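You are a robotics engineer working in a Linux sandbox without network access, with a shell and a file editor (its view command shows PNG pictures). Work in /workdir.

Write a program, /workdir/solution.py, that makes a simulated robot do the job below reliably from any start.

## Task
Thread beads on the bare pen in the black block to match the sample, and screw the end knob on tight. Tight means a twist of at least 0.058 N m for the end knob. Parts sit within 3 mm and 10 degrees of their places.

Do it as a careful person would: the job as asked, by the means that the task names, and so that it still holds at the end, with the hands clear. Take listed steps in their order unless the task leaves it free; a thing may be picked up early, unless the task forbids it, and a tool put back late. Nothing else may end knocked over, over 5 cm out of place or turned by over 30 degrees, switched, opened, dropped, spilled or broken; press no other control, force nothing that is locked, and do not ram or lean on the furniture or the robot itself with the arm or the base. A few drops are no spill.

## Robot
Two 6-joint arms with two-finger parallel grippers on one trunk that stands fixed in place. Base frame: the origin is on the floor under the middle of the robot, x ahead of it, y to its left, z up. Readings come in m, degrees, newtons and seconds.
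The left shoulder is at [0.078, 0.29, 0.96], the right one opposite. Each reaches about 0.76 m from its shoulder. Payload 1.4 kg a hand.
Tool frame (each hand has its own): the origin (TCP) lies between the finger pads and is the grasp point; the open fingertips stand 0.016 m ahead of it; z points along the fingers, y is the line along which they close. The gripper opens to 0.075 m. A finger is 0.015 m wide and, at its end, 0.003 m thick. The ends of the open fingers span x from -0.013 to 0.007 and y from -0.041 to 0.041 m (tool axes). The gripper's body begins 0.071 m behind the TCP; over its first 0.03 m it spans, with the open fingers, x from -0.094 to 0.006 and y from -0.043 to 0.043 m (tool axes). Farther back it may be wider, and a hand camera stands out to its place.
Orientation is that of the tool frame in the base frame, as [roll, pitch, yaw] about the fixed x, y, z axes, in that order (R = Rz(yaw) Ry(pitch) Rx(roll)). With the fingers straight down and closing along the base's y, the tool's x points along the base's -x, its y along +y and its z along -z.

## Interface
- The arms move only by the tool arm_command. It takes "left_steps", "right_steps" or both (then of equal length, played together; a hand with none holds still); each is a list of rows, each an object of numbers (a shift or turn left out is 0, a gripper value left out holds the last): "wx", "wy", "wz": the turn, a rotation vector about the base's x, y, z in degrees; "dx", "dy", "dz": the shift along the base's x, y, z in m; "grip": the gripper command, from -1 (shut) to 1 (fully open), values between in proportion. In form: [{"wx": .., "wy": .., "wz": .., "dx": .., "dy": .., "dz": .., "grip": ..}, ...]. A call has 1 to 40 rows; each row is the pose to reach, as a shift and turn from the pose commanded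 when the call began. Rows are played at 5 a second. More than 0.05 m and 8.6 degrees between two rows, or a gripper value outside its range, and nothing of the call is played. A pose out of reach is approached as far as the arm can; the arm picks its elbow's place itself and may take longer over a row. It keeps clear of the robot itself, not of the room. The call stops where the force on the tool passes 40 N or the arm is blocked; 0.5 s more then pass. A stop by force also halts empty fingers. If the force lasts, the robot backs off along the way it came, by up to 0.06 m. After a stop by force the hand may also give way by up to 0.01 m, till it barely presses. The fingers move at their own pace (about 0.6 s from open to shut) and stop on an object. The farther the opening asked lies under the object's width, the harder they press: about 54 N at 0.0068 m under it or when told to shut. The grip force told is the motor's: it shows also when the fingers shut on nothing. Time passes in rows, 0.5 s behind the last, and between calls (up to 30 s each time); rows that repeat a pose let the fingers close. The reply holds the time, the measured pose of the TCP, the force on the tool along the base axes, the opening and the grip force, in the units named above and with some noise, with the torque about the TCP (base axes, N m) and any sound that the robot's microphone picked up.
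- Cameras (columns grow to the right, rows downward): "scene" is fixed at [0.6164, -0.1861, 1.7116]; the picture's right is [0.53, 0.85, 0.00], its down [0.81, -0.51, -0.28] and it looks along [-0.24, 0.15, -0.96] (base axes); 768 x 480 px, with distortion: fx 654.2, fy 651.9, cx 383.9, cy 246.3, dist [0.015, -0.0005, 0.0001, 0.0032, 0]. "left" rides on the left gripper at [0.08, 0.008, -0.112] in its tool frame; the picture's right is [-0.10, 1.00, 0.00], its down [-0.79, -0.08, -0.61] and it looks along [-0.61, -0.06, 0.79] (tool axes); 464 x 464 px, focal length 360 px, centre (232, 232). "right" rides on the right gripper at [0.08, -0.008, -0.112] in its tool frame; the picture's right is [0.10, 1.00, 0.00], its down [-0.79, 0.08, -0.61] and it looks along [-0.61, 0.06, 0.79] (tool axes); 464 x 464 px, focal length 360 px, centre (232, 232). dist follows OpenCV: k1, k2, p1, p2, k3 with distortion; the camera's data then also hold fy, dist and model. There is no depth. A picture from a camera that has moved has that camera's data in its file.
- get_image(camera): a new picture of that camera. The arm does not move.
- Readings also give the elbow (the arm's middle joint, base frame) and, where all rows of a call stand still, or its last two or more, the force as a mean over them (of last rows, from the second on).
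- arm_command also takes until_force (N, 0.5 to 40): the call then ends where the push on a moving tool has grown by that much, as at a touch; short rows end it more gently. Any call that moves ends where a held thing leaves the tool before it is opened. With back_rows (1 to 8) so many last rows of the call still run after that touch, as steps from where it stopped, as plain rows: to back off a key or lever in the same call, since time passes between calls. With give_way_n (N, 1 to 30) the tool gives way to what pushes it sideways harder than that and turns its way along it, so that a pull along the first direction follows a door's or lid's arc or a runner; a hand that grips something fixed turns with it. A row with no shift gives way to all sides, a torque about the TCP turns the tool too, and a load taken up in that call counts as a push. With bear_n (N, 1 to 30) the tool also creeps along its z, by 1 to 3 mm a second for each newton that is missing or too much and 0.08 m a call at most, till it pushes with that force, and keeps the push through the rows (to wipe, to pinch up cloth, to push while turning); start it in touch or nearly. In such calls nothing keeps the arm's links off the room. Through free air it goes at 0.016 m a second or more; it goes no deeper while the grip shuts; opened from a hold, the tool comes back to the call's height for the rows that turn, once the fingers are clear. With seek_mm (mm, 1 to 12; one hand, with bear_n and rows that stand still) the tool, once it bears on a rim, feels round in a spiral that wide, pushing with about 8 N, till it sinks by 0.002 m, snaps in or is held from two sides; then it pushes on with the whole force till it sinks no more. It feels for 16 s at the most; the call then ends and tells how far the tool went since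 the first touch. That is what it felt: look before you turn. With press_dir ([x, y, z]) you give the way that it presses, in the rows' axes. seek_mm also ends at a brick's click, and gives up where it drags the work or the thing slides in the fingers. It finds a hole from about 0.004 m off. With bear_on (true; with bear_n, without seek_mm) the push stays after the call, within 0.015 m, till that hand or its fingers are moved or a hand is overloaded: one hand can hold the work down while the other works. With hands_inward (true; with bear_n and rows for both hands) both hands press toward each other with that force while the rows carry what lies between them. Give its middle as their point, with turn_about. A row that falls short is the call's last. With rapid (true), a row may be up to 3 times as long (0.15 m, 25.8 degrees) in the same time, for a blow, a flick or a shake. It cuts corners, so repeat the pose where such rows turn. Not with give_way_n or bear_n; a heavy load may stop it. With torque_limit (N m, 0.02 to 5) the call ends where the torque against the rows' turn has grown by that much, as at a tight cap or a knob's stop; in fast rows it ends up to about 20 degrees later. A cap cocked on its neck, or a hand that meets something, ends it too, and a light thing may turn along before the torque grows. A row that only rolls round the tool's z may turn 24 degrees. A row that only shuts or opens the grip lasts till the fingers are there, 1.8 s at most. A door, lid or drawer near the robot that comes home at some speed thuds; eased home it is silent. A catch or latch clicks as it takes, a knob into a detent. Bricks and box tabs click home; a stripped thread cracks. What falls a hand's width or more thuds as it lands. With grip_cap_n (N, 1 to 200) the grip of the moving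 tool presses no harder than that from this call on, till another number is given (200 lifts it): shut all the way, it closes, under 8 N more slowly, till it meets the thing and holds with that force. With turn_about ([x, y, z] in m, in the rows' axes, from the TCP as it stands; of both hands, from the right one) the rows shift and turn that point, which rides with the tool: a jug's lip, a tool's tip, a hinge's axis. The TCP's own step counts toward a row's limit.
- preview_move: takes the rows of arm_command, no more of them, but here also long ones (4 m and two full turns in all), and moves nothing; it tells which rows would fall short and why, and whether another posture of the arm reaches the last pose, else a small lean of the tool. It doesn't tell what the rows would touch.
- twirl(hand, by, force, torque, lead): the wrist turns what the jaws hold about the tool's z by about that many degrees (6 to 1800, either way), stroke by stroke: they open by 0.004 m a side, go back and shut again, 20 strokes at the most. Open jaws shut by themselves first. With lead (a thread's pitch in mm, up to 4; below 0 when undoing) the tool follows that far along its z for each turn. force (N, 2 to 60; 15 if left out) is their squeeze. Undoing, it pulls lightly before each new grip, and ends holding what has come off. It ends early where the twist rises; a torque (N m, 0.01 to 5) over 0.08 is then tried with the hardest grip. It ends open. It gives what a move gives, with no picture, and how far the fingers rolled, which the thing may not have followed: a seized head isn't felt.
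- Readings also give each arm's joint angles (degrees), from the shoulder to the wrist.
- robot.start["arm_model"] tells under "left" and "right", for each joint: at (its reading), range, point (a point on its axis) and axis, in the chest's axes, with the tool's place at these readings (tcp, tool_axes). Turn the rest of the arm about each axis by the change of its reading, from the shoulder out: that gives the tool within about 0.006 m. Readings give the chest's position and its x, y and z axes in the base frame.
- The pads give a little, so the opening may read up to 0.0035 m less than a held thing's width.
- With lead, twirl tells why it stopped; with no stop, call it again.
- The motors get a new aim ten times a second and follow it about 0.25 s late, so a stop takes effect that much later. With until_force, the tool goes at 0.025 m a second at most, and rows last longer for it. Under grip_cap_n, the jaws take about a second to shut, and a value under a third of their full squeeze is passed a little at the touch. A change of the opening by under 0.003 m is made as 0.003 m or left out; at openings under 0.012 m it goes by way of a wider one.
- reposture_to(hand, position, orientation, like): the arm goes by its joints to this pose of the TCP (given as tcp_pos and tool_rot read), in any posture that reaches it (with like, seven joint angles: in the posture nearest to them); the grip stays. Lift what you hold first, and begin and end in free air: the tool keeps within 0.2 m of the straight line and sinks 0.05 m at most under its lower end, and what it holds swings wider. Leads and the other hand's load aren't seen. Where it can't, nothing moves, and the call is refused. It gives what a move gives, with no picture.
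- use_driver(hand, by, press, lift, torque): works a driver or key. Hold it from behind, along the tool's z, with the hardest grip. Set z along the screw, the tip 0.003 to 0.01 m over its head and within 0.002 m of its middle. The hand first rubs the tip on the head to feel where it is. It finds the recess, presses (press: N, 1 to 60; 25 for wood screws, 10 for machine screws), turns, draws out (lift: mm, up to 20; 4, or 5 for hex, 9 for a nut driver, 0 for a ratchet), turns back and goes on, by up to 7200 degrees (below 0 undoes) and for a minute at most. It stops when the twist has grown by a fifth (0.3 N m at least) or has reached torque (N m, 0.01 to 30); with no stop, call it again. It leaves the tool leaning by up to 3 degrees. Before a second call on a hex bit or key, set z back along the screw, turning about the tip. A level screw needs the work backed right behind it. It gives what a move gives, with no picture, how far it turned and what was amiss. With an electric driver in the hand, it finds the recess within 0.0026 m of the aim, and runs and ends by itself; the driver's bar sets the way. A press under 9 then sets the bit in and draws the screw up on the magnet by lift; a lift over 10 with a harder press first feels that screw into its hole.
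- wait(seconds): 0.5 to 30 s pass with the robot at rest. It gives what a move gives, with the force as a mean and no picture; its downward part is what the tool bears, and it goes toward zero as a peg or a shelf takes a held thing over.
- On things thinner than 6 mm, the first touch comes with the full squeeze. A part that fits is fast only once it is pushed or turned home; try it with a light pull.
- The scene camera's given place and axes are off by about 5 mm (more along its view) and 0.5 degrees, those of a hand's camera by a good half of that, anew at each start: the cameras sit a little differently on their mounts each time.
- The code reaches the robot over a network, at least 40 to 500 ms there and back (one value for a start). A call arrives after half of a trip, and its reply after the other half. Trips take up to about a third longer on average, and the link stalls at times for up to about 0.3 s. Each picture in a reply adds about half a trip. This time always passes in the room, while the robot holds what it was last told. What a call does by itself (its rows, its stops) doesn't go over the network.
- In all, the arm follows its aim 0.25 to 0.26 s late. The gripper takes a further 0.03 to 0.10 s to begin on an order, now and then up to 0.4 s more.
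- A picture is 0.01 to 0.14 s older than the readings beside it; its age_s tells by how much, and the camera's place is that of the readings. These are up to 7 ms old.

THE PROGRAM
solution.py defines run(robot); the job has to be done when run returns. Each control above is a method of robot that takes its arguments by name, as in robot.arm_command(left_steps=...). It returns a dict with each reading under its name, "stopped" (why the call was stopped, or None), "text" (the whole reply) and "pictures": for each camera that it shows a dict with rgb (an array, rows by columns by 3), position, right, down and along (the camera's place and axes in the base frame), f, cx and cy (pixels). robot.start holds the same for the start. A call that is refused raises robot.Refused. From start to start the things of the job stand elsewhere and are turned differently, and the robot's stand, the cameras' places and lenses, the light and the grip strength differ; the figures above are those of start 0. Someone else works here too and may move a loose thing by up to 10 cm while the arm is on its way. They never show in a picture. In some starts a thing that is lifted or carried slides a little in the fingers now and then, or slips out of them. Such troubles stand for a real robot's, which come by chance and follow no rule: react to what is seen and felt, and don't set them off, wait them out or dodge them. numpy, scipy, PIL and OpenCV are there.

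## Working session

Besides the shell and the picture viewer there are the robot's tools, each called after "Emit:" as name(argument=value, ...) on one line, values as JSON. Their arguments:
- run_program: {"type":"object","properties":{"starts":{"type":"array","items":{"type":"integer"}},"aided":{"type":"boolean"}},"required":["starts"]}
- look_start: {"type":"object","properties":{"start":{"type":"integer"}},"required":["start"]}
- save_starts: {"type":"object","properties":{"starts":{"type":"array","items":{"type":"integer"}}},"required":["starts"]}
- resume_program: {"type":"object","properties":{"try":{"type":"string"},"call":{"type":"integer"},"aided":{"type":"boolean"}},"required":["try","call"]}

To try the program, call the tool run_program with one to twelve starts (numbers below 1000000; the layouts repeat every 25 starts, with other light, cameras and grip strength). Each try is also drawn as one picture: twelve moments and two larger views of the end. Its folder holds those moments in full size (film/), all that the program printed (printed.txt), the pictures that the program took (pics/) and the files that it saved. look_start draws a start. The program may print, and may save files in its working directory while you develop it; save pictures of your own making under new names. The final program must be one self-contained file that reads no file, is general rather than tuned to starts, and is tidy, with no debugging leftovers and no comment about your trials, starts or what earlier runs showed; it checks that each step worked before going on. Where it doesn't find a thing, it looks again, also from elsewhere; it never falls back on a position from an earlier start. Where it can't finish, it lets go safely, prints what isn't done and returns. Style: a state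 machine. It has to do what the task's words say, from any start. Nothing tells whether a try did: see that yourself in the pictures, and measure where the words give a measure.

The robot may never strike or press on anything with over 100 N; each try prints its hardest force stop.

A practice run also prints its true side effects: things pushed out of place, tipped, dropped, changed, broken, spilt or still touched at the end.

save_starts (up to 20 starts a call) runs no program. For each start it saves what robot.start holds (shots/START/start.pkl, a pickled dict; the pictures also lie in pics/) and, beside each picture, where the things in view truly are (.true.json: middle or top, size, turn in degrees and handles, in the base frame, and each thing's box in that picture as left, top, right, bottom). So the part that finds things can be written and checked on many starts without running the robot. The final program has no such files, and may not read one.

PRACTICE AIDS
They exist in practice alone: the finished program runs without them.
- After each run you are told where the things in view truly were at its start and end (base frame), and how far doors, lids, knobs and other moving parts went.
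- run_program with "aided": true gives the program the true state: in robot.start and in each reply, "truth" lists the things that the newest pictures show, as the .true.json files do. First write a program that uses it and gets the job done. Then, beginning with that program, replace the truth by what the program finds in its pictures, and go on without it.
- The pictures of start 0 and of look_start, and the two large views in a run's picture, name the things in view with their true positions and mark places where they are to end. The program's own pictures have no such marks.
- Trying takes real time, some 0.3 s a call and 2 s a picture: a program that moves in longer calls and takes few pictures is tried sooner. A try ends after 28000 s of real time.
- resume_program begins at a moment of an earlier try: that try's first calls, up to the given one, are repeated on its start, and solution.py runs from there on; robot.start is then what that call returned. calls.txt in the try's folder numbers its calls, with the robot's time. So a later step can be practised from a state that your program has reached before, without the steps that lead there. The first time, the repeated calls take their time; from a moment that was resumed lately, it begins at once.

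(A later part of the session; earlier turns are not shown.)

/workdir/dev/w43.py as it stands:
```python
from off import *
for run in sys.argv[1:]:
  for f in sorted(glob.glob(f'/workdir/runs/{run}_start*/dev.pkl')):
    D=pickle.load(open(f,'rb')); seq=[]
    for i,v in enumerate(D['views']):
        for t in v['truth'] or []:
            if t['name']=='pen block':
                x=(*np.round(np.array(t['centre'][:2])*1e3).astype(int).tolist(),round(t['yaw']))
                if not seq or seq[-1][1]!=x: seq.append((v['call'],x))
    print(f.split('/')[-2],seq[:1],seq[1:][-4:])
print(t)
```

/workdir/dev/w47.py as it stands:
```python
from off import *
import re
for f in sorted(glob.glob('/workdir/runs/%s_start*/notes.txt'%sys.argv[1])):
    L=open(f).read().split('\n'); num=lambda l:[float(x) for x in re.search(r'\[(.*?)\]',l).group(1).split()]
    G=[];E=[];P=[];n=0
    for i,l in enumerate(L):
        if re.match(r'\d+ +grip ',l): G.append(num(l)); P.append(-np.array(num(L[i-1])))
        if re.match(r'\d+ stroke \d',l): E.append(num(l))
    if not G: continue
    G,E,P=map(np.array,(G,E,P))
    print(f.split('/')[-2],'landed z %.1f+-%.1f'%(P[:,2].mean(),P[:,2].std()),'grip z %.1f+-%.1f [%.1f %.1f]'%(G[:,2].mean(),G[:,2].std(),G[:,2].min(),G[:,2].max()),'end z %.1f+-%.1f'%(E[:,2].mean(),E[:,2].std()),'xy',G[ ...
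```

Emit:
run_program(starts=[135,210,132,133,139,140,143,145,146,147,149,152], aided=true)

```text
start 135: the program ran to its end; ended at 2644 s after 1012 calls; force stops 0; side effects: none; picture: runs/043_start135/film.png
truly, at the start (base frame, m): gold spacer bead middle [0.734, -0.038, 0.744], turned -95.0 degrees; purple round bead middle [0.38, 0.067, 0.747], turned 104.0 degrees; white faceted bead middle [0.482, 0.04, 0.745], turned -123.0 degrees; pink melon bead middle [0.469, -0.022, 0.748], turned -44.0 degrees; teal round bead middle [0.371, -0.079, 0.747], turned 6.0 degrees; gold spacer bead middle [0.661, 0.0, 0.744], turned -124.0 degrees; end knob middle [0.416, -0.056, 0.748], turned -157.0 degrees; pin board middle [0.529, 0.14, 0.747], turned -90.0 degrees; pin board middle [0.529, -0.12, 0.747], turned -90.0 degrees; bare pen middle [0.561, 0.01, 0.822], turned -90.0 degrees; blue faceted bead middle [0.555, -0.12, 0.755], turned -90.0 degrees; pen block middle [0.561, 0.01, 0.764], turned -90.0 degrees; yellow round bead middle [0.607, 0.14, 0.757], turned -90.0 degrees; sample stand middle [0.605, 0.252, 0.823], turned -50.0 degrees; sliding lid middle [0.516, 0.412, 0.749], turned 0.0 degrees
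truly, at the end (base frame, m): gold spacer bead middle [0.562, 0.01, 0.887], turned -98.0 degrees; purple round bead middle [0.562, 0.01, 0.835], turned 109.0 degrees; white faceted bead middle [0.562, 0.01, 0.847], turned -113.0 degrees; pink melon bead middle [0.562, 0.01, 0.86], turned -30.0 degrees; teal round bead middle [0.562, 0.01, 0.876], turned 17.0 degrees; gold spacer bead middle [0.562, 0.01, 0.824], turned -114.0 degrees; end knob middle [0.562, 0.01, 0.898], turned 106.0 degrees
sample: gold, purple, white, pink, teal, gold, knob
the gold is on the rod
the purple is on the rod
the white is on the rod
the pink is on the rod
the teal is on the rod
pick: the gold is no longer where it was
the gold is on the rod
the knob is on the rod
  !! 796 stopped in row 4 (left hand): the held thing left the tool; the commanded pose is now the measured one ['stopped in row 4 (left hand): the held thing left the tool; the commanded pose is now the measured one']
screw: the left arm stopped: stopped in row 4 (left hand): the held thing left the tool; the commanded pose is now the measured one
the knob resists with 0.048 N m
the knob resists with 0.074 N m
the knob resists with 0.070 N m
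  !! 911 stopped in row 4 (left hand): the held thing left the tool; the commanded pose is now the measured one ['stopped in row 4 (left hand): the held thing left the tool; the commanded pose is now the measured one']
screw: the left arm stopped: stopped in row 4 (left hand): the held thing left the tool; the commanded pose is now the measured one
  !! 945 stopped in row 26 (left hand): the held thing left the tool; the commanded pose is now the measured one ['stopped in row 26 (left hand): the held thing left the tool; the commanded pose is now the measured one']
screw: the left arm stopped: stopped in row 26 (left hand): the held thing left the tool; the commanded pose is now the measured one
the knob resists with 0.093 N m
done: the beads match the sample and the knob is tight
calls 1012 views 150 real 1503 cpu 40 rss 312 (-1, -1) (-1, -1)

start 210: the program ran to its end; ended at 2849 s after 993 calls; force stops 0; side effects: none; picture: runs/043_start210/film.png
truly, at the start (base frame, m): gold spacer bead middle [0.734, -0.038, 0.744], turned -95.0 degrees; purple round bead middle [0.38, 0.067, 0.747], turned 104.0 degrees; white faceted bead middle [0.482, 0.04, 0.745], turned -123.0 degrees; pink melon bead middle [0.469, -0.022, 0.748], turned -44.0 degrees; teal round bead middle [0.371, -0.079, 0.747], turned 6.0 degrees; gold spacer bead middle [0.661, 0.0, 0.744], turned -124.0 degrees; end knob middle [0.416, -0.056, 0.748], turned -157.0 degrees; pin board middle [0.529, -0.12, 0.747], turned -90.0 degrees; sliding lid middle [0.516, 0.412, 0.749], turned 0.0 degrees; blue faceted bead middle [0.555, -0.12, 0.755], turned -90.0 degrees; bare pen middle [0.561, 0.01, 0.822], turned -90.0 degrees; pen block middle [0.561, 0.01, 0.764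], turned -90.0 degrees; wooden bead case middle [0.576, 0.63, 0.761], turned -90.0 degrees
truly, at the end (base frame, m): gold spacer bead middle [0.565, 0.009, 0.887], turned -95.0 degrees; purple round bead middle [0.564, 0.009, 0.835], turned 106.0 degrees; white faceted bead middle [0.564, 0.009, 0.847], turned -114.0 degrees; pink melon bead middle [0.564, 0.009, 0.86], turned -33.0 degrees; teal round bead middle [0.565, 0.009, 0.876], turned 12.0 degrees; gold spacer bead middle [0.564, 0.009, 0.824], turned -104.0 degrees; end knob middle [0.565, 0.01, 0.898], turned 134.0 degrees
s now the measured one']
screw: the left arm stopped: stopped in row 2 (left hand): the held thing left the tool; the commanded pose is now the measured one
  !! 739 stopped in row 25 (left hand): the held thing left the tool; the commanded pose is now the measured one ['stopped in row 25 (left hand): the held thing left the tool; the commanded pose is now the measured one']
screw: the left arm stopped: stopped in row 25 (left hand): the held thing left the tool; the commanded pose is now the measured one
  !! 774 stopped in row 26 (left hand): the held thing left the tool; the commanded pose is now the measured one ['stopped in row 26 (left hand): the held thing left the tool; the commanded pose is now the measured one']
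screw: the left arm stopped: stopped in row 26 (left hand): the held thing left the tool; the commanded pose is now the measured one
the knob resists with 0.043 N m
the knob resists with 0.062 N m
  !! 859 stopped in row 20 (left hand): the held thing left the tool; the commanded pose is now the measured one ['stopped in row 20 (left hand): the held thing left the tool; the commanded pose is now the measured one']
screw: the left arm stopped: stopped in row 20 (left hand): the held thing left the tool; the commanded pose is now the measured one
the knob resists with 0.076 N m
  !! 919 stopped in row 22 (left hand): the held thing left the tool; the commanded pose is now the measured one ['stopped in row 22 (left hand): the held thing left the tool; the commanded pose is now the measured one']
screw: the left arm stopped: stopped in row 22 (left hand): the held thing left the tool; the commanded pose is now the measured one
  !! 955 stopped in row 23 (left hand): the held thing left the tool; the commanded pose is now the measured one ['stopped in row 23 (left hand): the held thing left the tool; the commanded pose is now the measured one']
screw: the left arm stopped: stopped in row 23 (left hand): the held thing left the tool; the commanded pose is now the measured one
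  !! 989 stopped in row 23 (left hand): the held thing left the tool; the commanded pose is now the measured one ['stopped in row 23 (left hand): the held thing left the tool; the commanded pose is now the measured one']
screw: the left arm stopped: stopped in row 23 (left hand): the held thing left the tool; the commanded pose is now the measured one
not done: tightening the knob, the check against the sample
calls 993 views 152 real 1556 cpu 45 rss 313 (-1, -1) (-1, -1)

start 132: the program ran to its end; ended at 2247 s after 857 calls; force stops 0; side effects: none; picture: runs/043_start132/film.png
truly, at the start (base frame, m): gold spacer bead middle [0.652, -0.031, 0.744], turned -115.0 degrees; purple round bead middle [0.438, -0.063, 0.747], turned 80.0 degrees; white faceted bead middle [0.368, 0.166, 0.745], turned 50.0 degrees; pink melon bead middle [0.541, -0.262, 0.748], turned -140.0 degrees; teal round bead middle [0.355, -0.054, 0.747], turned 56.0 degrees; gold spacer bead middle [0.401, 0.036, 0.744], turned -142.0 degrees; end knob middle [0.325, -0.117, 0.748], turned -27.0 degrees; bare pen middle [0.511, -0.04, 0.822], turned -90.0 degrees; pin board middle [0.479, -0.17, 0.747], turned -90.0 degrees; blue faceted bead middle [0.505, -0.17, 0.755], turned -90.0 degrees; pen block middle [0.511, -0.04, 0.764], turned -90.0 degrees; pin board middle [0.479, 0.09, 0.747], turned -90.0 degrees; yellow round bead middle [0.557, 0.09, 0.757], turned -90.0 degrees; sample stand middle [0.59, 0.204, 0.823], turned -71.0 degrees; sliding lid middle [0.466, 0.362, 0.749], turned 0.0 degrees
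truly, at the end (base frame, m): gold spacer bead middle [0.512, -0.039, 0.887], turned -102.0 degrees; purple round bead middle [0.512, -0.04, 0.835], turned 97.0 degrees; white faceted bead middle [0.511, -0.04, 0.847], turned 39.0 degrees; pink melon bead middle [0.512, -0.04, 0.86], turned -100.0 degrees; teal round bead middle [0.512, -0.04, 0.876], turned 60.0 degrees; gold spacer bead middle [0.511, -0.04, 0.824], turned 16.0 degrees; end knob middle [0.511, -0.039, 0.898], turned -109.0 degrees
sample: gold, purple, white, pink, teal, gold, knob
pick: the gold is no longer where it was
confirm: the gold bead is not on the pen
the gold is on the rod
the purple is on the rod
the white is on the rod
the pink is on the rod
the teal is on the rod
align: the part does not line up with the rod
the gold is on the rod
the knob is on the rod
the knob resists with 0.057 N m
the knob resists with 0.081 N m
the knob resists with 0.094 N m
done: the beads match the sample and the knob is tight
calls 857 views 139 real 1264 cpu 40 rss 309 (-1, -1) (-1, -1)

start 133: the program ran to its end; ended at 2466 s after 886 calls; force stops 0; side effects: none; picture: runs/043_start133/film.png
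truly, at the start (base frame, m): gold spacer bead middle [0.33, -0.266, 0.744], turned -60.0 degrees; purple round bead middle [0.361, -0.303, 0.747], turned 173.0 degrees; white faceted bead middle [0.262, -0.255, 0.745], turned -122.0 degrees; pink melon bead middle [0.336, -0.146, 0.748], turned 110.0 degrees; teal round bead middle [0.2, -0.429, 0.747], turned 66.0 degrees; gold spacer bead middle [0.412, -0.032, 0.744], turned -76.0 degrees; end knob middle [0.286, -0.177, 0.748], turned -48.0 degrees; blue faceted bead middle [0.343, -0.371, 0.755], turned -135.0 degrees; pin board middle [0.324, -0.353, 0.747], turned -135.0 degrees; bare pen middle [0.439, -0.284, 0.822], turned -135.0 degrees; pen block middle [0.439, -0.284, 0.764], turned -135.0 degrees; pin board middle [0.508, -0.169, 0.747], turned -135.0 degrees; yellow round bead middle [0.564, -0.224, 0.757], turned -135.0 degrees
truly, at the end (base frame, m): gold spacer bead middle [0.441, -0.284, 0.887], turned -23.0 degrees; purple round bead middle [0.441, -0.284, 0.835], turned -134.0 degrees; white faceted bead middle [0.441, -0.284, 0.847], turned -135.0 degrees; pink melon bead middle [0.441, -0.284, 0.86], turned 133.0 degrees; teal round bead middle [0.441, -0.284, 0.876], turned 173.0 degrees; gold spacer bead middle [0.441, -0.284, 0.824], turned -58.0 degrees; end knob middle [0.441, -0.284, 0.898], turned -146.0 degrees
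sample: gold, purple, white, pink, teal, gold, knob
the gold is on the rod
the purple is on the rod
pick: the white is no longer where it was
  !! 168 None ["left hand out of reach, approached as far as the arm can: row 3 (row 3: the arm would meet the robot's body; short by 0.004 m and 1.0 degrees)"]
pick: the left arm stopped: it fell short
the white is on the rod
the pink is on the rod
the teal is on the rod
align: the gold did not go onto the rod
the gold is on the rod
the knob is on the rod
the knob resists with 0.031 N m
the knob resists with 0.066 N m
the knob resists with 0.075 N m
the knob resists with 0.082 N m
done: the beads match the sample and the knob is tight
calls 886 views 132 real 1450 cpu 37 rss 311 (-1, -1) (-1, -1)

start 139: the program ran to its end; ended at 2236 s after 930 calls; force stops 0; side effects: none; picture: runs/043_start139/film.png
truly, at the start (base frame, m): gold spacer bead middle [0.416, 0.077, 0.744], turned -61.0 degrees; purple round bead middle [0.332, 0.029, 0.747], turned -67.0 degrees; white faceted bead middle [0.616, 0.015, 0.745], turned 6.0 degrees; pink melon bead middle [0.342, -0.056, 0.748], turned -136.0 degrees; teal round bead middle [0.376, 0.058, 0.747], turned -34.0 degrees; gold spacer bead middle [0.3, -0.09, 0.744], turned 33.0 degrees; end knob middle [0.463, -0.068, 0.748], turned -118.0 degrees; pin board middle [0.429, 0.14, 0.747], turned -90.0 degrees; bare pen middle [0.461, 0.01, 0.822], turned -90.0 degrees; pen block middle [0.461, 0.01, 0.764], turned -90.0 degrees; pin board middle [0.429, -0.12, 0.747], turned -90.0 degrees; yellow round bead middle [0.507, 0.14, 0.757], turned -90.0 degrees; blue faceted bead middle [0.455, -0.12, 0.755], turned -90.0 degrees; sample stand middle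 [0.599, 0.208, 0.823], turned -66.0 degrees; sliding lid middle [0.416, 0.412, 0.749], turned 0.0 degrees
truly, at the end (base frame, m): gold spacer bead middle [0.461, 0.009, 0.824], turned -92.0 degrees; purple round bead middle [0.462, 0.009, 0.835], turned -67.0 degrees; white faceted bead middle [0.462, 0.009, 0.847], turned -32.0 degrees; pink melon bead middle [0.462, 0.009, 0.86], turned -148.0 degrees; teal round bead middle [0.462, 0.009, 0.876], turned -53.0 degrees; gold spacer bead middle [0.462, 0.009, 0.887], turned 26.0 degrees; end knob middle [0.462, 0.01, 0.898], turned 172.0 degrees
sample: gold, purple, white, pink, teal, gold, knob
the gold is on the rod
the purple is on the rod
the white is on the rod
the pink is on the rod
align: the part does not line up with the rod
align: the part does not line up with the rod
align: the part does not line up with the rod
the teal is on the rod
the gold is on the rod
the knob is on the rod
the knob resists with 0.034 N m
the knob resists with 0.056 N m
the knob resists with 0.075 N m
the knob resists with 0.099 N m
done: the beads match the sample and the knob is tight
calls 930 views 148 real 1334 cpu 39 rss 311 (-1, -1) (-1, -1)

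start 140: the program ran to its end; ended at 2578 s after 916 calls; force stops 0; side effects: none; picture: runs/043_start140/film.png
truly, at the start (base frame, m): gold spacer bead middle [0.222, -0.398, 0.744], turned 16.0 degrees; purple round bead middle [0.551, -0.291, 0.747], turned -154.0 degrees; white faceted bead middle [0.307, -0.207, 0.745], turned 103.0 degrees; pink melon bead middle [0.371, -0.24, 0.748], turned -25.0 degrees; teal round bead middle [0.386, -0.329, 0.747], turned -18.0 degrees; gold spacer bead middle [0.474, -0.375, 0.744], turned 161.0 degrees; end knob middle [0.513, -0.044, 0.748], turned 65.0 degrees; blue faceted bead middle [0.343, -0.371, 0.755], turned -135.0 degrees; pin board middle [0.325, -0.353, 0.747], turned -135.0 degrees; bare pen middle [0.439, -0.284, 0.822], turned -135.0 degrees; pen block middle [0.439, -0.284, 0.764], turned -135.0 degrees; pin board middle [0.508, -0.169, 0.747], turned -135.0 degrees; yellow round bead middle [0.564, -0.224, 0.757], turned -135.0 degrees
truly, at the end (base frame, m): gold spacer bead middle [0.445, -0.284, 0.887], turned 177.0 degrees; purple round bead middle [0.443, -0.284, 0.835], turned -106.0 degrees; pink melon bead middle [0.444, -0.284, 0.86], turned 30.0 degrees; teal round bead middle [0.444, -0.284, 0.876], turned 43.0 degrees; end knob middle [0.445, -0.284, 0.898], turned 39.0 degrees; bare pen middle [0.443, -0.284, 0.822], turned -136.0 degrees; pen block middle [0.441, -0.284, 0.764], turned -136.0 degrees; blue faceted bead middle [0.343, -0.371, 0.755], turned -135.0 degrees; yellow round bead middle [0.564, -0.224, 0.757], turned -135.0 degrees; pin board middle [0.325, -0.353, 0.747], turned -135.0 degrees; pin board middle [0.508, -0.169, 0.747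], turned -135.0 degrees; sample stand middle [0.703, -0.242, 0.823], turned -107.0 degrees
d in row 8 (right hand): the held thing left the tool; the commanded pose is now the measured one ['stopped in row 8 (right hand): the held thing left the tool; the commanded pose is now the measured one']
screw: the right arm stopped: stopped in row 8 (right hand): the held thing left the tool; the commanded pose is now the measured one
  !! 755 stopped in row 18 (right hand): the held thing left the tool; the commanded pose is now the measured one ['stopped in row 18 (right hand): the held thing left the tool; the commanded pose is now the measured one']
screw: the right arm stopped: stopped in row 18 (right hand): the held thing left the tool; the commanded pose is now the measured one
  !! 789 stopped in row 19 (right hand): the held thing left the tool; the commanded pose is now the measured one ['stopped in row 19 (right hand): the held thing left the tool; the commanded pose is now the measured one']
screw: the right arm stopped: stopped in row 19 (right hand): the held thing left the tool; the commanded pose is now the measured one
the knob resists with 0.050 N m
  !! 847 stopped in row 18 (right hand): the held thing left the tool; the commanded pose is now the measured one ['stopped in row 18 (right hand): the held thing left the tool; the commanded pose is now the measured one']
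screw: the right arm stopped: stopped in row 18 (right hand): the held thing left the tool; the commanded pose is now the measured one
  !! 881 stopped in row 17 (right hand): the held thing left the tool; the commanded pose is now the measured one ['stopped in row 17 (right hand): the held thing left the tool; the commanded pose is now the measured one']
screw: the right arm stopped: stopped in row 17 (right hand): the held thing left the tool; the commanded pose is now the measured one
  !! 912 stopped in row 10 (right hand): the held thing left the tool; the commanded pose is now the measured one ['stopped in row 10 (right hand): the held thing left the tool; the commanded pose is now the measured one']
screw: the right arm stopped: stopped in row 10 (right hand): the held thing left the tool; the commanded pose is now the measured one
  !! 916 None ['right hand out of reach, approached as far as the arm can: row 16 (row 16: joint 4 at its end (1 is at the shoulder); short by 0.011 m and 1.0 degrees)']
finish: the right arm stopped: it fell short
not done: tightening the knob, the check against the sample
calls 916 views 157 real 1409 cpu 43 rss 311 (-1, -1) (-1, -1)

start 143: the program ran to its end; ended at 2083 s after 819 calls; force stops 0; side effects: none; picture: runs/043_start143/film.png
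truly, at the start (base frame, m): gold spacer bead middle [0.251, 0.059, 0.744], turned -167.0 degrees; purple round bead middle [0.313, 0.275, 0.747], turned 62.0 degrees; white faceted bead middle [0.325, -0.019, 0.745], turned 130.0 degrees; pink melon bead middle [0.38, 0.215, 0.748], turned -34.0 degrees; teal round bead middle [0.329, 0.024, 0.747], turned 31.0 degrees; gold spacer bead middle [0.358, -0.073, 0.744], turned -4.0 degrees; end knob middle [0.264, -0.043, 0.748], turned 151.0 degrees; bare pen middle [0.461, 0.01, 0.822], turned -90.0 degrees; pin board middle [0.429, -0.12, 0.747], turned -90.0 degrees; pin board middle [0.429, 0.14, 0.747], turned -90.0 degrees; blue faceted bead middle [0.455, -0.12, 0.755], turned -90.0 degrees; sample stand middle [0.47, 0.264, 0.823], turned -56.0 degrees; pen block middle [0.461, 0.01, 0.764], turned -90.0 degrees; yellow round bead middle [0.507, 0.14, 0.757], turned -90.0 degrees; sliding lid middle [0.416, 0.412, 0.749], turned 0.0 degrees
truly, at the end (base frame, m): gold spacer bead middle [0.462, 0.008, 0.887], turned 164.0 degrees; purple round bead middle [0.462, 0.009, 0.835], turned 43.0 degrees; white faceted bead middle [0.462, 0.008, 0.847], turned 131.0 degrees; pink melon bead middle [0.462, 0.008, 0.86], turned -46.0 degrees; teal round bead middle [0.462, 0.008, 0.876], turned 25.0 degrees; gold spacer bead middle [0.462, 0.008, 0.824], turned -25.0 degrees; end knob middle [0.462, 0.009, 0.898], turned 34.0 degrees
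sample: gold, purple, white, pink, teal, gold, knob
the gold is on the rod
pick: the purple is no longer where it was
the purple is on the rod
the white is on the rod
the pink is on the rod
the teal is on the rod
the gold is on the rod
the knob is on the rod
the knob resists with 0.030 N m
the knob resists with 0.042 N m
the knob resists with 0.059 N m
the knob resists with 0.079 N m
the knob resists with 0.085 N m
done: the beads match the sample and the knob is tight
calls 819 views 112 real 1253 cpu 35 rss 309 (-1, -1) (-1, -1)

start 145: the program ran to its end; ended at 1820 s after 738 calls; force stops 0; side effects: none; picture: runs/043_start145/film.png
truly, at the start (base frame, m): gold spacer bead middle [0.431, -0.081, 0.754], turned -118.0 degrees; purple round bead middle [0.281, 0.049, 0.747], turned 118.0 degrees; white faceted bead middle [0.404, -0.017, 0.745], turned 146.0 degrees; pink melon bead middle [0.285, -0.046, 0.748], turned -10.0 degrees; teal round bead middle [0.327, -0.165, 0.747], turned 99.0 degrees; gold spacer bead middle [0.389, 0.052, 0.744], turned 127.0 degrees; end knob middle [0.534, 0.085, 0.748], turned 165.0 degrees; bare pen middle [0.461, 0.06, 0.822], turned -90.0 degrees; pen block middle [0.461, 0.06, 0.764], turned -90.0 degrees; pin board middle [0.429, 0.19, 0.747], turned -90.0 degrees; pin board middle [0.508, -0.116, 0.747], turned -107.0 degrees; blue faceted bead middle [0.532, -0.124, 0.755], turned -107.0 degrees; sample stand middle [0.431, 0.29, 0.823], turned -59.0 degrees; yellow round bead middle [0.507, 0.19, 0.757], turned -90.0 degrees
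truly, at the end (base frame, m): gold spacer bead middle [0.462, 0.059, 0.824], turned -129.0 degrees; purple round bead middle [0.462, 0.059, 0.835], turned 112.0 degrees; white faceted bead middle [0.463, 0.059, 0.847], turned 131.0 degrees; pink melon bead middle [0.462, 0.059, 0.86], turned -14.0 degrees; teal round bead middle [0.462, 0.059, 0.876], turned 96.0 degrees; gold spacer bead middle [0.462, 0.059, 0.887], turned 97.0 degrees; end knob middle [0.462, 0.06, 0.898], turned 59.0 degrees
sample: gold, purple, white, pink, teal, gold, knob
the gold is on the rod
pick: the fingers do not hold the purple
the purple is on the rod
the white is on the rod
the pink is on the rod
the teal is on the rod
the gold is on the rod
the knob is on the rod
the knob resists with 0.056 N m
the knob resists with 0.046 N m
the knob resists with 0.051 N m
the knob resists with 0.074 N m
the knob resists with 0.091 N m
done: the beads match the sample and the knob is tight
calls 738 views 105 real 1168 cpu 35 rss 307 (-1, -1) (-1, -1)

start 146: the program ran to its end; ended at 2022 s after 774 calls; force stops 0; side effects: none; picture: runs/043_start146/film.png
truly, at the start (base frame, m): gold spacer bead middle [0.287, -0.019, 0.744], turned 92.0 degrees; purple round bead middle [0.256, -0.091, 0.747], turned 107.0 degrees; white faceted bead middle [0.499, -0.058, 0.745], turned 7.0 degrees; pink melon bead middle [0.334, -0.021, 0.748], turned -160.0 degrees; teal round bead middle [0.395, -0.112, 0.747], turned -9.0 degrees; gold spacer bead middle [0.252, -0.215, 0.744], turned 47.0 degrees; end knob middle [0.292, -0.053, 0.748], turned -100.0 degrees; bare pen middle [0.411, -0.04, 0.822], turned -90.0 degrees; blue faceted bead middle [0.405, -0.17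, 0.755], turned -90.0 degrees; pin board middle [0.379, -0.17, 0.747], turned -90.0 degrees; pin board middle [0.379, 0.09, 0.747], turned -90.0 degrees; pen block middle [0.411, -0.04, 0.764], turned -90.0 degrees; yellow round bead middle [0.457, 0.09, 0.757], turned -90.0 degrees; sample stand middle [0.543, 0.19, 0.823], turned -32.0 degrees; sliding lid middle [0.366, 0.362, 0.749], turned 0.0 degrees
truly, at the end (base frame, m): gold spacer bead middle [0.412, -0.039, 0.824], turned 81.0 degrees; purple round bead middle [0.412, -0.039, 0.835], turned 110.0 degrees; white faceted bead middle [0.412, -0.039, 0.847], turned -24.0 degrees; pink melon bead middle [0.412, -0.039, 0.86], turned -161.0 degrees; teal round bead middle [0.412, -0.039, 0.876], turned 6.0 degrees; gold spacer bead middle [0.412, -0.039, 0.887], turned 55.0 degrees; end knob middle [0.412, -0.039, 0.898], turned 176.0 degrees
sample: gold, purple, white, pink, teal, gold, knob
the gold is on the rod
the purple is on the rod
the white is on the rod
the pink is on the rod
the teal is on the rod
the gold is on the rod
the knob is on the rod
the knob resists with 0.051 N m
the knob resists with 0.057 N m
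the knob resists with 0.070 N m
the knob resists with 0.068 N m
the knob resists with 0.095 N m
done: the beads match the sample and the knob is tight
calls 774 views 89 real 1336 cpu 32 rss 308 (-1, -1) (-1, -1)

start 147: the program ran to its end; ended at 1931 s after 846 calls; force stops 0; side effects: none; picture: runs/043_start147/film.png
truly, at the start (base frame, m): gold spacer bead middle [0.324, -0.05, 0.744], turned -6.0 degrees; purple round bead middle [0.336, -0.206, 0.747], turned 160.0 degrees; white faceted bead middle [0.63, -0.024, 0.745], turned -167.0 degrees; pink melon bead middle [0.448, 0.083, 0.748], turned 177.0 degrees; teal round bead middle [0.613, -0.201, 0.747], turned 67.0 degrees; gold spacer bead middle [0.323, 0.0, 0.744], turned -48.0 degrees; end knob middle [0.272, -0.187, 0.748], turned -120.0 degrees; bare pen middle [0.461, 0.01, 0.822], turned -90.0 degrees; pin board middle [0.429, -0.12, 0.747], turned -90.0 degrees; blue faceted bead middle [0.455, -0.12, 0.755], turned -90.0 degrees; pin board middle [0.429, 0.14, 0.747], turned -90.0 degrees; pen block middle [0.461, 0.01, 0.764], turned -90.0 degrees; yellow round bead middle [0.507, 0.14, 0.757], turned -90.0 degrees; sample stand middle [0.531, 0.244, 0.823], turned -85.0 degrees; sliding lid middle [0.416, 0.412, 0.749], turned 0.0 degrees
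truly, at the end (base frame, m): gold spacer bead middle [0.462, 0.009, 0.887], turned -9.0 degrees; purple round bead middle [0.462, 0.009, 0.835], turned 166.0 degrees; white faceted bead middle [0.462, 0.009, 0.847], turned -146.0 degrees; pink melon bead middle [0.462, 0.009, 0.86], turned 168.0 degrees; teal round bead middle [0.462, 0.009, 0.876], turned 102.0 degrees; gold spacer bead middle [0.462, 0.009, 0.824], turned -47.0 degrees; end knob middle [0.462, 0.01, 0.898], turned 144.0 degrees
sample: gold, purple, white, pink, teal, gold, knob
the gold is on the rod
the purple is on the rod
the white is on the rod
the pink is on the rod
the teal is on the rod
the gold is on the rod
the knob is on the rod
the knob resists with 0.029 N m
the knob resists with 0.054 N m
the knob resists with 0.053 N m
the knob resists with 0.086 N m
the knob resists with 0.085 N m
done: the beads match the sample and the knob is tight
calls 846 views 93 real 1261 cpu 29 rss 306 (-1, -1) (-1, -1)

start 149: the program ran to its end; ended at 2214 s after 838 calls; force stops 0; side effects: none; picture: runs/043_start149/film.png
truly, at the start (base frame, m): gold spacer bead middle [0.362, -0.092, 0.744], turned 177.0 degrees; purple round bead middle [0.365, -0.307, 0.747], turned 129.0 degrees; white faceted bead middle [0.41, -0.448, 0.745], turned 149.0 degrees; pink melon bead middle [0.228, -0.21, 0.748], turned 70.0 degrees; teal round bead middle [0.292, -0.173, 0.747], turned 64.0 degrees; gold spacer bead middle [0.361, -0.163, 0.744], turned -169.0 degrees; end knob middle [0.402, -0.198, 0.748], turned 53.0 degrees; blue faceted bead middle [0.343, -0.371, 0.755], turned -135.0 degrees; pin board middle [0.324, -0.353, 0.747], turned -135.0 degrees; bare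 pen middle [0.439, -0.284, 0.822], turned -135.0 degrees; pen block middle [0.439, -0.284, 0.764], turned -135.0 degrees; pin board middle [0.508, -0.169, 0.747], turned -135.0 degrees; yellow round bead middle [0.564, -0.224, 0.757], turned -135.0 degrees
truly, at the end (base frame, m): purple round bead middle [0.441, -0.284, 0.835], turned -166.0 degrees; white faceted bead middle [0.441, -0.284, 0.847], turned -95.0 degrees; pink melon bead middle [0.441, -0.284, 0.86], turned 26.0 degrees; teal round bead middle [0.441, -0.284, 0.876], turned 67.0 degrees; gold spacer bead middle [0.441, -0.284, 0.824], turned -126.0 degrees; end knob middle [0.441, -0.284, 0.898], turned 8.0 degrees
sample: gold, purple, white, pink, teal, gold, knob
the gold is on the rod
the purple is on the rod
the white is on the rod
align: the pink did not go onto the rod
the pink is on the rod
the teal is on the rod
the gold is on the rod
the knob is on the rod
the knob resists with 0.039 N m
  !! 626 stopped in row 2 (right hand): the held thing left the tool; the commanded pose is now the measured one ['stopped in row 2 (right hand): the held thing left the tool; the commanded pose is now the measured one']
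screw: the right arm stopped: stopped in row 2 (right hand): the held thing left the tool; the commanded pose is now the measured one
  !! 660 stopped in row 6 (right hand): the held thing left the tool; the commanded pose is now the measured one ['stopped in row 6 (right hand): the held thing left the tool; the commanded pose is now the measured one']
screw: the right arm stopped: stopped in row 6 (right hand): the held thing left the tool; the commanded pose is now the measured one
the knob resists with 0.059 N m
  !! 718 stopped in row 14 (right hand): the held thing left the tool; the commanded pose is now the measured one ['stopped in row 14 (right hand): the held thing left the tool; the commanded pose is now the measured one']
screw: the right arm stopped: stopped in row 14 (right hand): the held thing left the tool; the commanded pose is now the measured one
the knob resists with 0.071 N m
  !! 775 stopped in row 7 (right hand): the held thing left the tool; the commanded pose is now the measured one ['stopped in row 7 (right hand): the held thing left the tool; the commanded pose is now the measured one']
screw: the right arm stopped: stopped in row 7 (right hand): the held thing left the tool; the commanded pose is now the measured one
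the knob resists with 0.120 N m
done: the beads match the sample and the knob is tight
calls 838 views 137 real 1253 cpu 39 rss 309 (-1, -1) (-1, -1)

start 152: the program ran to its end; ended at 2064 s after 827 calls; force stops 0; side effects: none; picture: runs/043_start152/film.png
truly, at the start (base frame, m): gold spacer bead middle [0.271, -0.001, 0.744], turned 160.0 degrees; purple round bead middle [0.276, 0.064, 0.747], turned 37.0 degrees; white faceted bead middle [0.346, -0.12, 0.745], turned 10.0 degrees; pink melon bead middle [0.291, -0.22, 0.748], turned 38.0 degrees; teal round bead middle [0.376, -0.075, 0.747], turned -141.0 degrees; gold spacer bead middle [0.603, -0.096, 0.744], turned -130.0 degrees; end knob middle [0.434, 0.038, 0.748], turned -144.0 degrees; pin board middle [0.429, -0.17, 0.747], turned -90.0 degrees; blue faceted bead middle [0.455, -0.17, 0.755], turned -90.0 degrees; bare pen middle [0.461, -0.04, 0.822], turned -90.0 degrees; pin board middle [0.429, 0.09, 0.747], turned -90.0 degrees; pen block middle [0.461, -0.04, 0.764], turned -90.0 degrees; yellow round bead middle [0.507, 0.09, 0.757], turned -90.0 degrees; sample stand middle [0.566, 0.192, 0.823], turned -55.0 degrees; sliding lid middle [0.416, 0.362, 0.749], turned 0.0 degrees
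truly, at the end (base frame, m): gold spacer bead middle [0.462, -0.039, 0.824], turned 145.0 degrees; purple round bead middle [0.462, -0.039, 0.835], turned 26.0 degrees; white faceted bead middle [0.462, -0.039, 0.847], turned -1.0 degrees; pink melon bead middle [0.462, -0.039, 0.86], turned 36.0 degrees; teal round bead middle [0.462, -0.039, 0.876], turned -134.0 degrees; gold spacer bead middle [0.462, -0.039, 0.887], turned -119.0 degrees; end knob middle [0.462, -0.039, 0.898], turned 130.0 degrees
sample: gold, purple, white, pink, teal, gold, knob
pick: the fingers do not hold the gold
the gold is on the rod
the purple is on the rod
the white is on the rod
align: the pink did not go onto the rod
the pink is on the rod
the teal is on the rod
the gold is on the rod
align: the knob did not go onto the rod
the knob is on the rod
the knob resists with 0.041 N m
the knob resists with 0.066 N m
the knob resists with 0.089 N m
done: the beads match the sample and the knob is tight
calls 827 views 121 real 1252 cpu 36 rss 308 (-1, -1) (-1, -1)
```

```bash
cd /workdir/dev; python w47.py 043; python w43.py 043 | cut -c1-150; for s in 210 140 149; do echo == $s; grep -B5 -E '^[0-9]+ ## screw: the' ../runs/043_start$s/notes.txt | grep -E 'grip|stroke|!!' | cut -c1-90; done
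```

```text
043_start132 landed z 0.1+-0.7 grip z 0.0+-0.9 [-2.1 1.9] end z -1.2+-0.9 xy [ 0.01 -0.29] [ 0.13 -1.91] [0.86 0.4 ]
043_start133 landed z -0.7+-0.7 grip z -0.0+-0.7 [-1.4 2.0] end z -1.3+-0.6 xy [-0.32 -0.74] [ 0.99 -0.29] [0.58 0.49]
043_start135 landed z 0.1+-0.7 grip z -0.4+-1.7 [-4.7 3.2] end z -2.1+-1.6 xy [-0.08  0.45] [-0.35 -1.07] [0.45 0.7 ]
043_start139 landed z 0.2+-0.7 grip z -0.0+-1.0 [-2.4 1.6] end z -1.9+-0.9 xy [-0.44 -0.52] [ 0.85 -0.8 ] [0.41 0.59]
043_start140 landed z -0.4+-0.6 grip z -0.1+-0.8 [-2.2 1.9] end z -1.4+-0.8 xy [-0.41  0.16] [1.6  0.18] [0.7 0.5]
043_start143 landed z 0.1+-0.7 grip z -0.0+-0.8 [-2.0 1.3] end z -1.6+-0.8 xy [-0.25 -0.83] [-0.36 -1.49] [0.54 0.78]
043_start145 landed z -0.3+-0.5 grip z -0.1+-0.5 [-1.3 0.8] end z -1.6+-0.4 xy [-0.31 -0.66] [ 0.74 -0.97] [0.5  0.72]
043_start146 landed z -0.6+-0.6 grip z -0.0+-0.7 [-1.5 2.1] end z -1.6+-0.6 xy [-0.31 -0.63] [ 1.03 -0.25] [0.66 0.37]
043_start147 landed z -0.0+-0.9 grip z -0.0+-1.1 [-2.2 2.1] end z -1.9+-0.9 xy [ 0.09 -0.59] [ 0.16 -1.28] [0.68 0.83]
043_start149 landed z -0.2+-0.6 grip z -0.0+-0.6 [-1.9 1.3] end z -1.3+-0.6 xy [-0.3   0.44] [1.23 0.07] [0.7  0.75]
043_start152 landed z 0.1+-0.8 grip z 0.0+-0.8 [-1.4 1.7] end z -1.2+-0.7 xy [-0.05  0.23] [ 0.61 -0.33] [0.94 0.72]
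043_start210 landed z -0.1+-0.9 grip z -0.3+-1.5 [-3.5 2.9] end z -2.0+-1.4 xy [0.15 0.09] [ 0.14 -0.98] [0.54 0.8 ]
043_start132 [(3, (511, -40, -90))] [(852, (511, -39, -91))]
043_start133 [(3, (439, -284, -135))] [(881, (440, -284, -136))]
043_start135 [(3, (561, 10, -90))] [(803, (562, 10, -91)), (1007, (562, 10, -92))]
043_start139 [(3, (461, 10, -90))] [(925, (462, 10, -91))]
043_start140 [(3, (439, -284, -135))] [(698, (441, -284, -136))]
043_start143 [(3, (461, 10, -90))] [(814, (462, 9, -91))]
043_start145 [(3, (461, 60, -90))] [(733, (462, 60, -91))]
043_start146 [(3, (411, -40, -90))] [(768, (412, -39, -91))]
043_start147 [(3, (461, 10, -90))] [(841, (462, 10, -91))]
043_start149 [(3, (439, -284, -135))] [(634, (440, -284, -135)), (783, (440, -284, -136))]
043_start152 [(3, (461, -40, -90))] [(821, (462, -39, -91))]
043_start210 [(3, (561, 10, -90))] [(687, (562, 10, -91))]
{'name': 'sliding lid', 'centre': [0.516, 0.412, 0.749], 'size': [0.188, 0.126, 0.019], 'yaw': 0.0, 'tilt': 0, 'foot_top_z': [0.74, 0.759]}
== 210
670   grip [-0.7  0.2  0.3] 13.100000000000001 14.0
673 stroke 32 twist 0.01 [ 0.9 -0.3 -1.5] 0.021907222361853072
678   grip [ 0.5 -1.7  2.7] 13.0 12.9
680 ##   !! 680 stopped in row 2 (left hand): the held thing left the tool; the commanded 
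716 stroke 33 twist 0.09 [-0.3  0.9 -4. ] 0.019147772381380806
738   grip [ 0.2 -0.3 -1.1] 13.100000000000001 13.5
739 ##   !! 739 stopped in row 25 (left hand): the held thing left the tool; the commanded
773   grip [-0.2 -0.2 -1.6] 13.0 13.3
774 ##   !! 774 stopped in row 26 (left hand): the held thing left the tool; the commanded
858   grip [ 0.7 -0.6  1.7] 12.6 11.2
859 ##   !! 859 stopped in row 20 (left hand): the held thing left the tool; the commanded
918   grip [0.5 0.  0.1] 13.0 13.6
919 ##   !! 919 stopped in row 22 (left hand): the held thing left the tool; the commanded
954   grip [ 0.2  0.9 -1.1] 12.6 12.4
955 ##   !! 955 stopped in row 23 (left hand): the held thing left the tool; the commanded
988   grip [-0.1 -0.  -0.6] 12.6 13.1
989 ##   !! 989 stopped in row 23 (left hand): the held thing left the tool; the commanded
== 140
689   grip [-0.3 -0.2 -0.1] 12.200000000000001 17.1
690 ##   !! 690 stopped in row 16 (right hand): the held thing left the tool; the commande
719   stroke right 40.0 [ 35. -35.]
723   grip [-0.7  1.7  0.1] 11.5 20.3
724 ##   !! 724 stopped in row 8 (right hand): the held thing left the tool; the commanded
750   stroke right 40.0 [ 35. -35.]
754   grip [-0.4  1.5 -0.9] 12.6 10.4
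755 ##   !! 755 stopped in row 18 (right hand): the held thing left the tool; the commande
788   grip [-0.6 -0.5  0.1] 12.200000000000001 11.6
789 ##   !! 789 stopped in row 19 (right hand): the held thing left the tool; the commande
825 stroke 33 twist 0.05 [-0.3  0.5 -1.4] 0.012599878998023015
846   grip [ 0.8 -1.   0.4] 12.200000000000001 13.7
847 ##   !! 847 stopped in row 18 (right hand): the held thing left the tool; the commande
876   stroke right 40.0 [ 35. -35.]
880   grip [ 1.   1.8 -0.9] 12.200000000000001 11.8
881 ##   !! 881 stopped in row 17 (right hand): the held thing left the tool; the commande
907   stroke right 40.0 [ 35. -35.]
911   grip [-0.5  1.5 -0.6] 11.5 22.5
912 ##   !! 912 stopped in row 10 (right hand): the held thing left the tool; the commande
== 149
603 stroke 32 twist 0.04 [-0.5  1.5 -1.7] 0.012456223292946364
624   grip [-0.2  1.1  0.7] 12.9 14.4
626 ##   !! 626 stopped in row 2 (right hand): the held thing left the tool; the commanded
659   grip [0.1 1.  1.3] 11.700000000000001 19.0
660 ##   !! 660 stopped in row 6 (right hand): the held thing left the tool; the commanded
696 stroke 33 twist 0.12 [ 1.4  1.6 -0.7] 0.01432165137179574
717   grip [-0.8 -0.4 -0.4] 12.3 16.1
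718 ##   !! 718 stopped in row 14 (right hand): the held thing left the tool; the commande
753 stroke 34 twist 0.12 [-0.9  1.3 -2.9] 0.011174164524545876
774   grip [-0.7 -0.6  0.3] 12.0 9.9
775 ##   !! 775 stopped in row 7 (right hand): the held thing left the tool; the commanded
```

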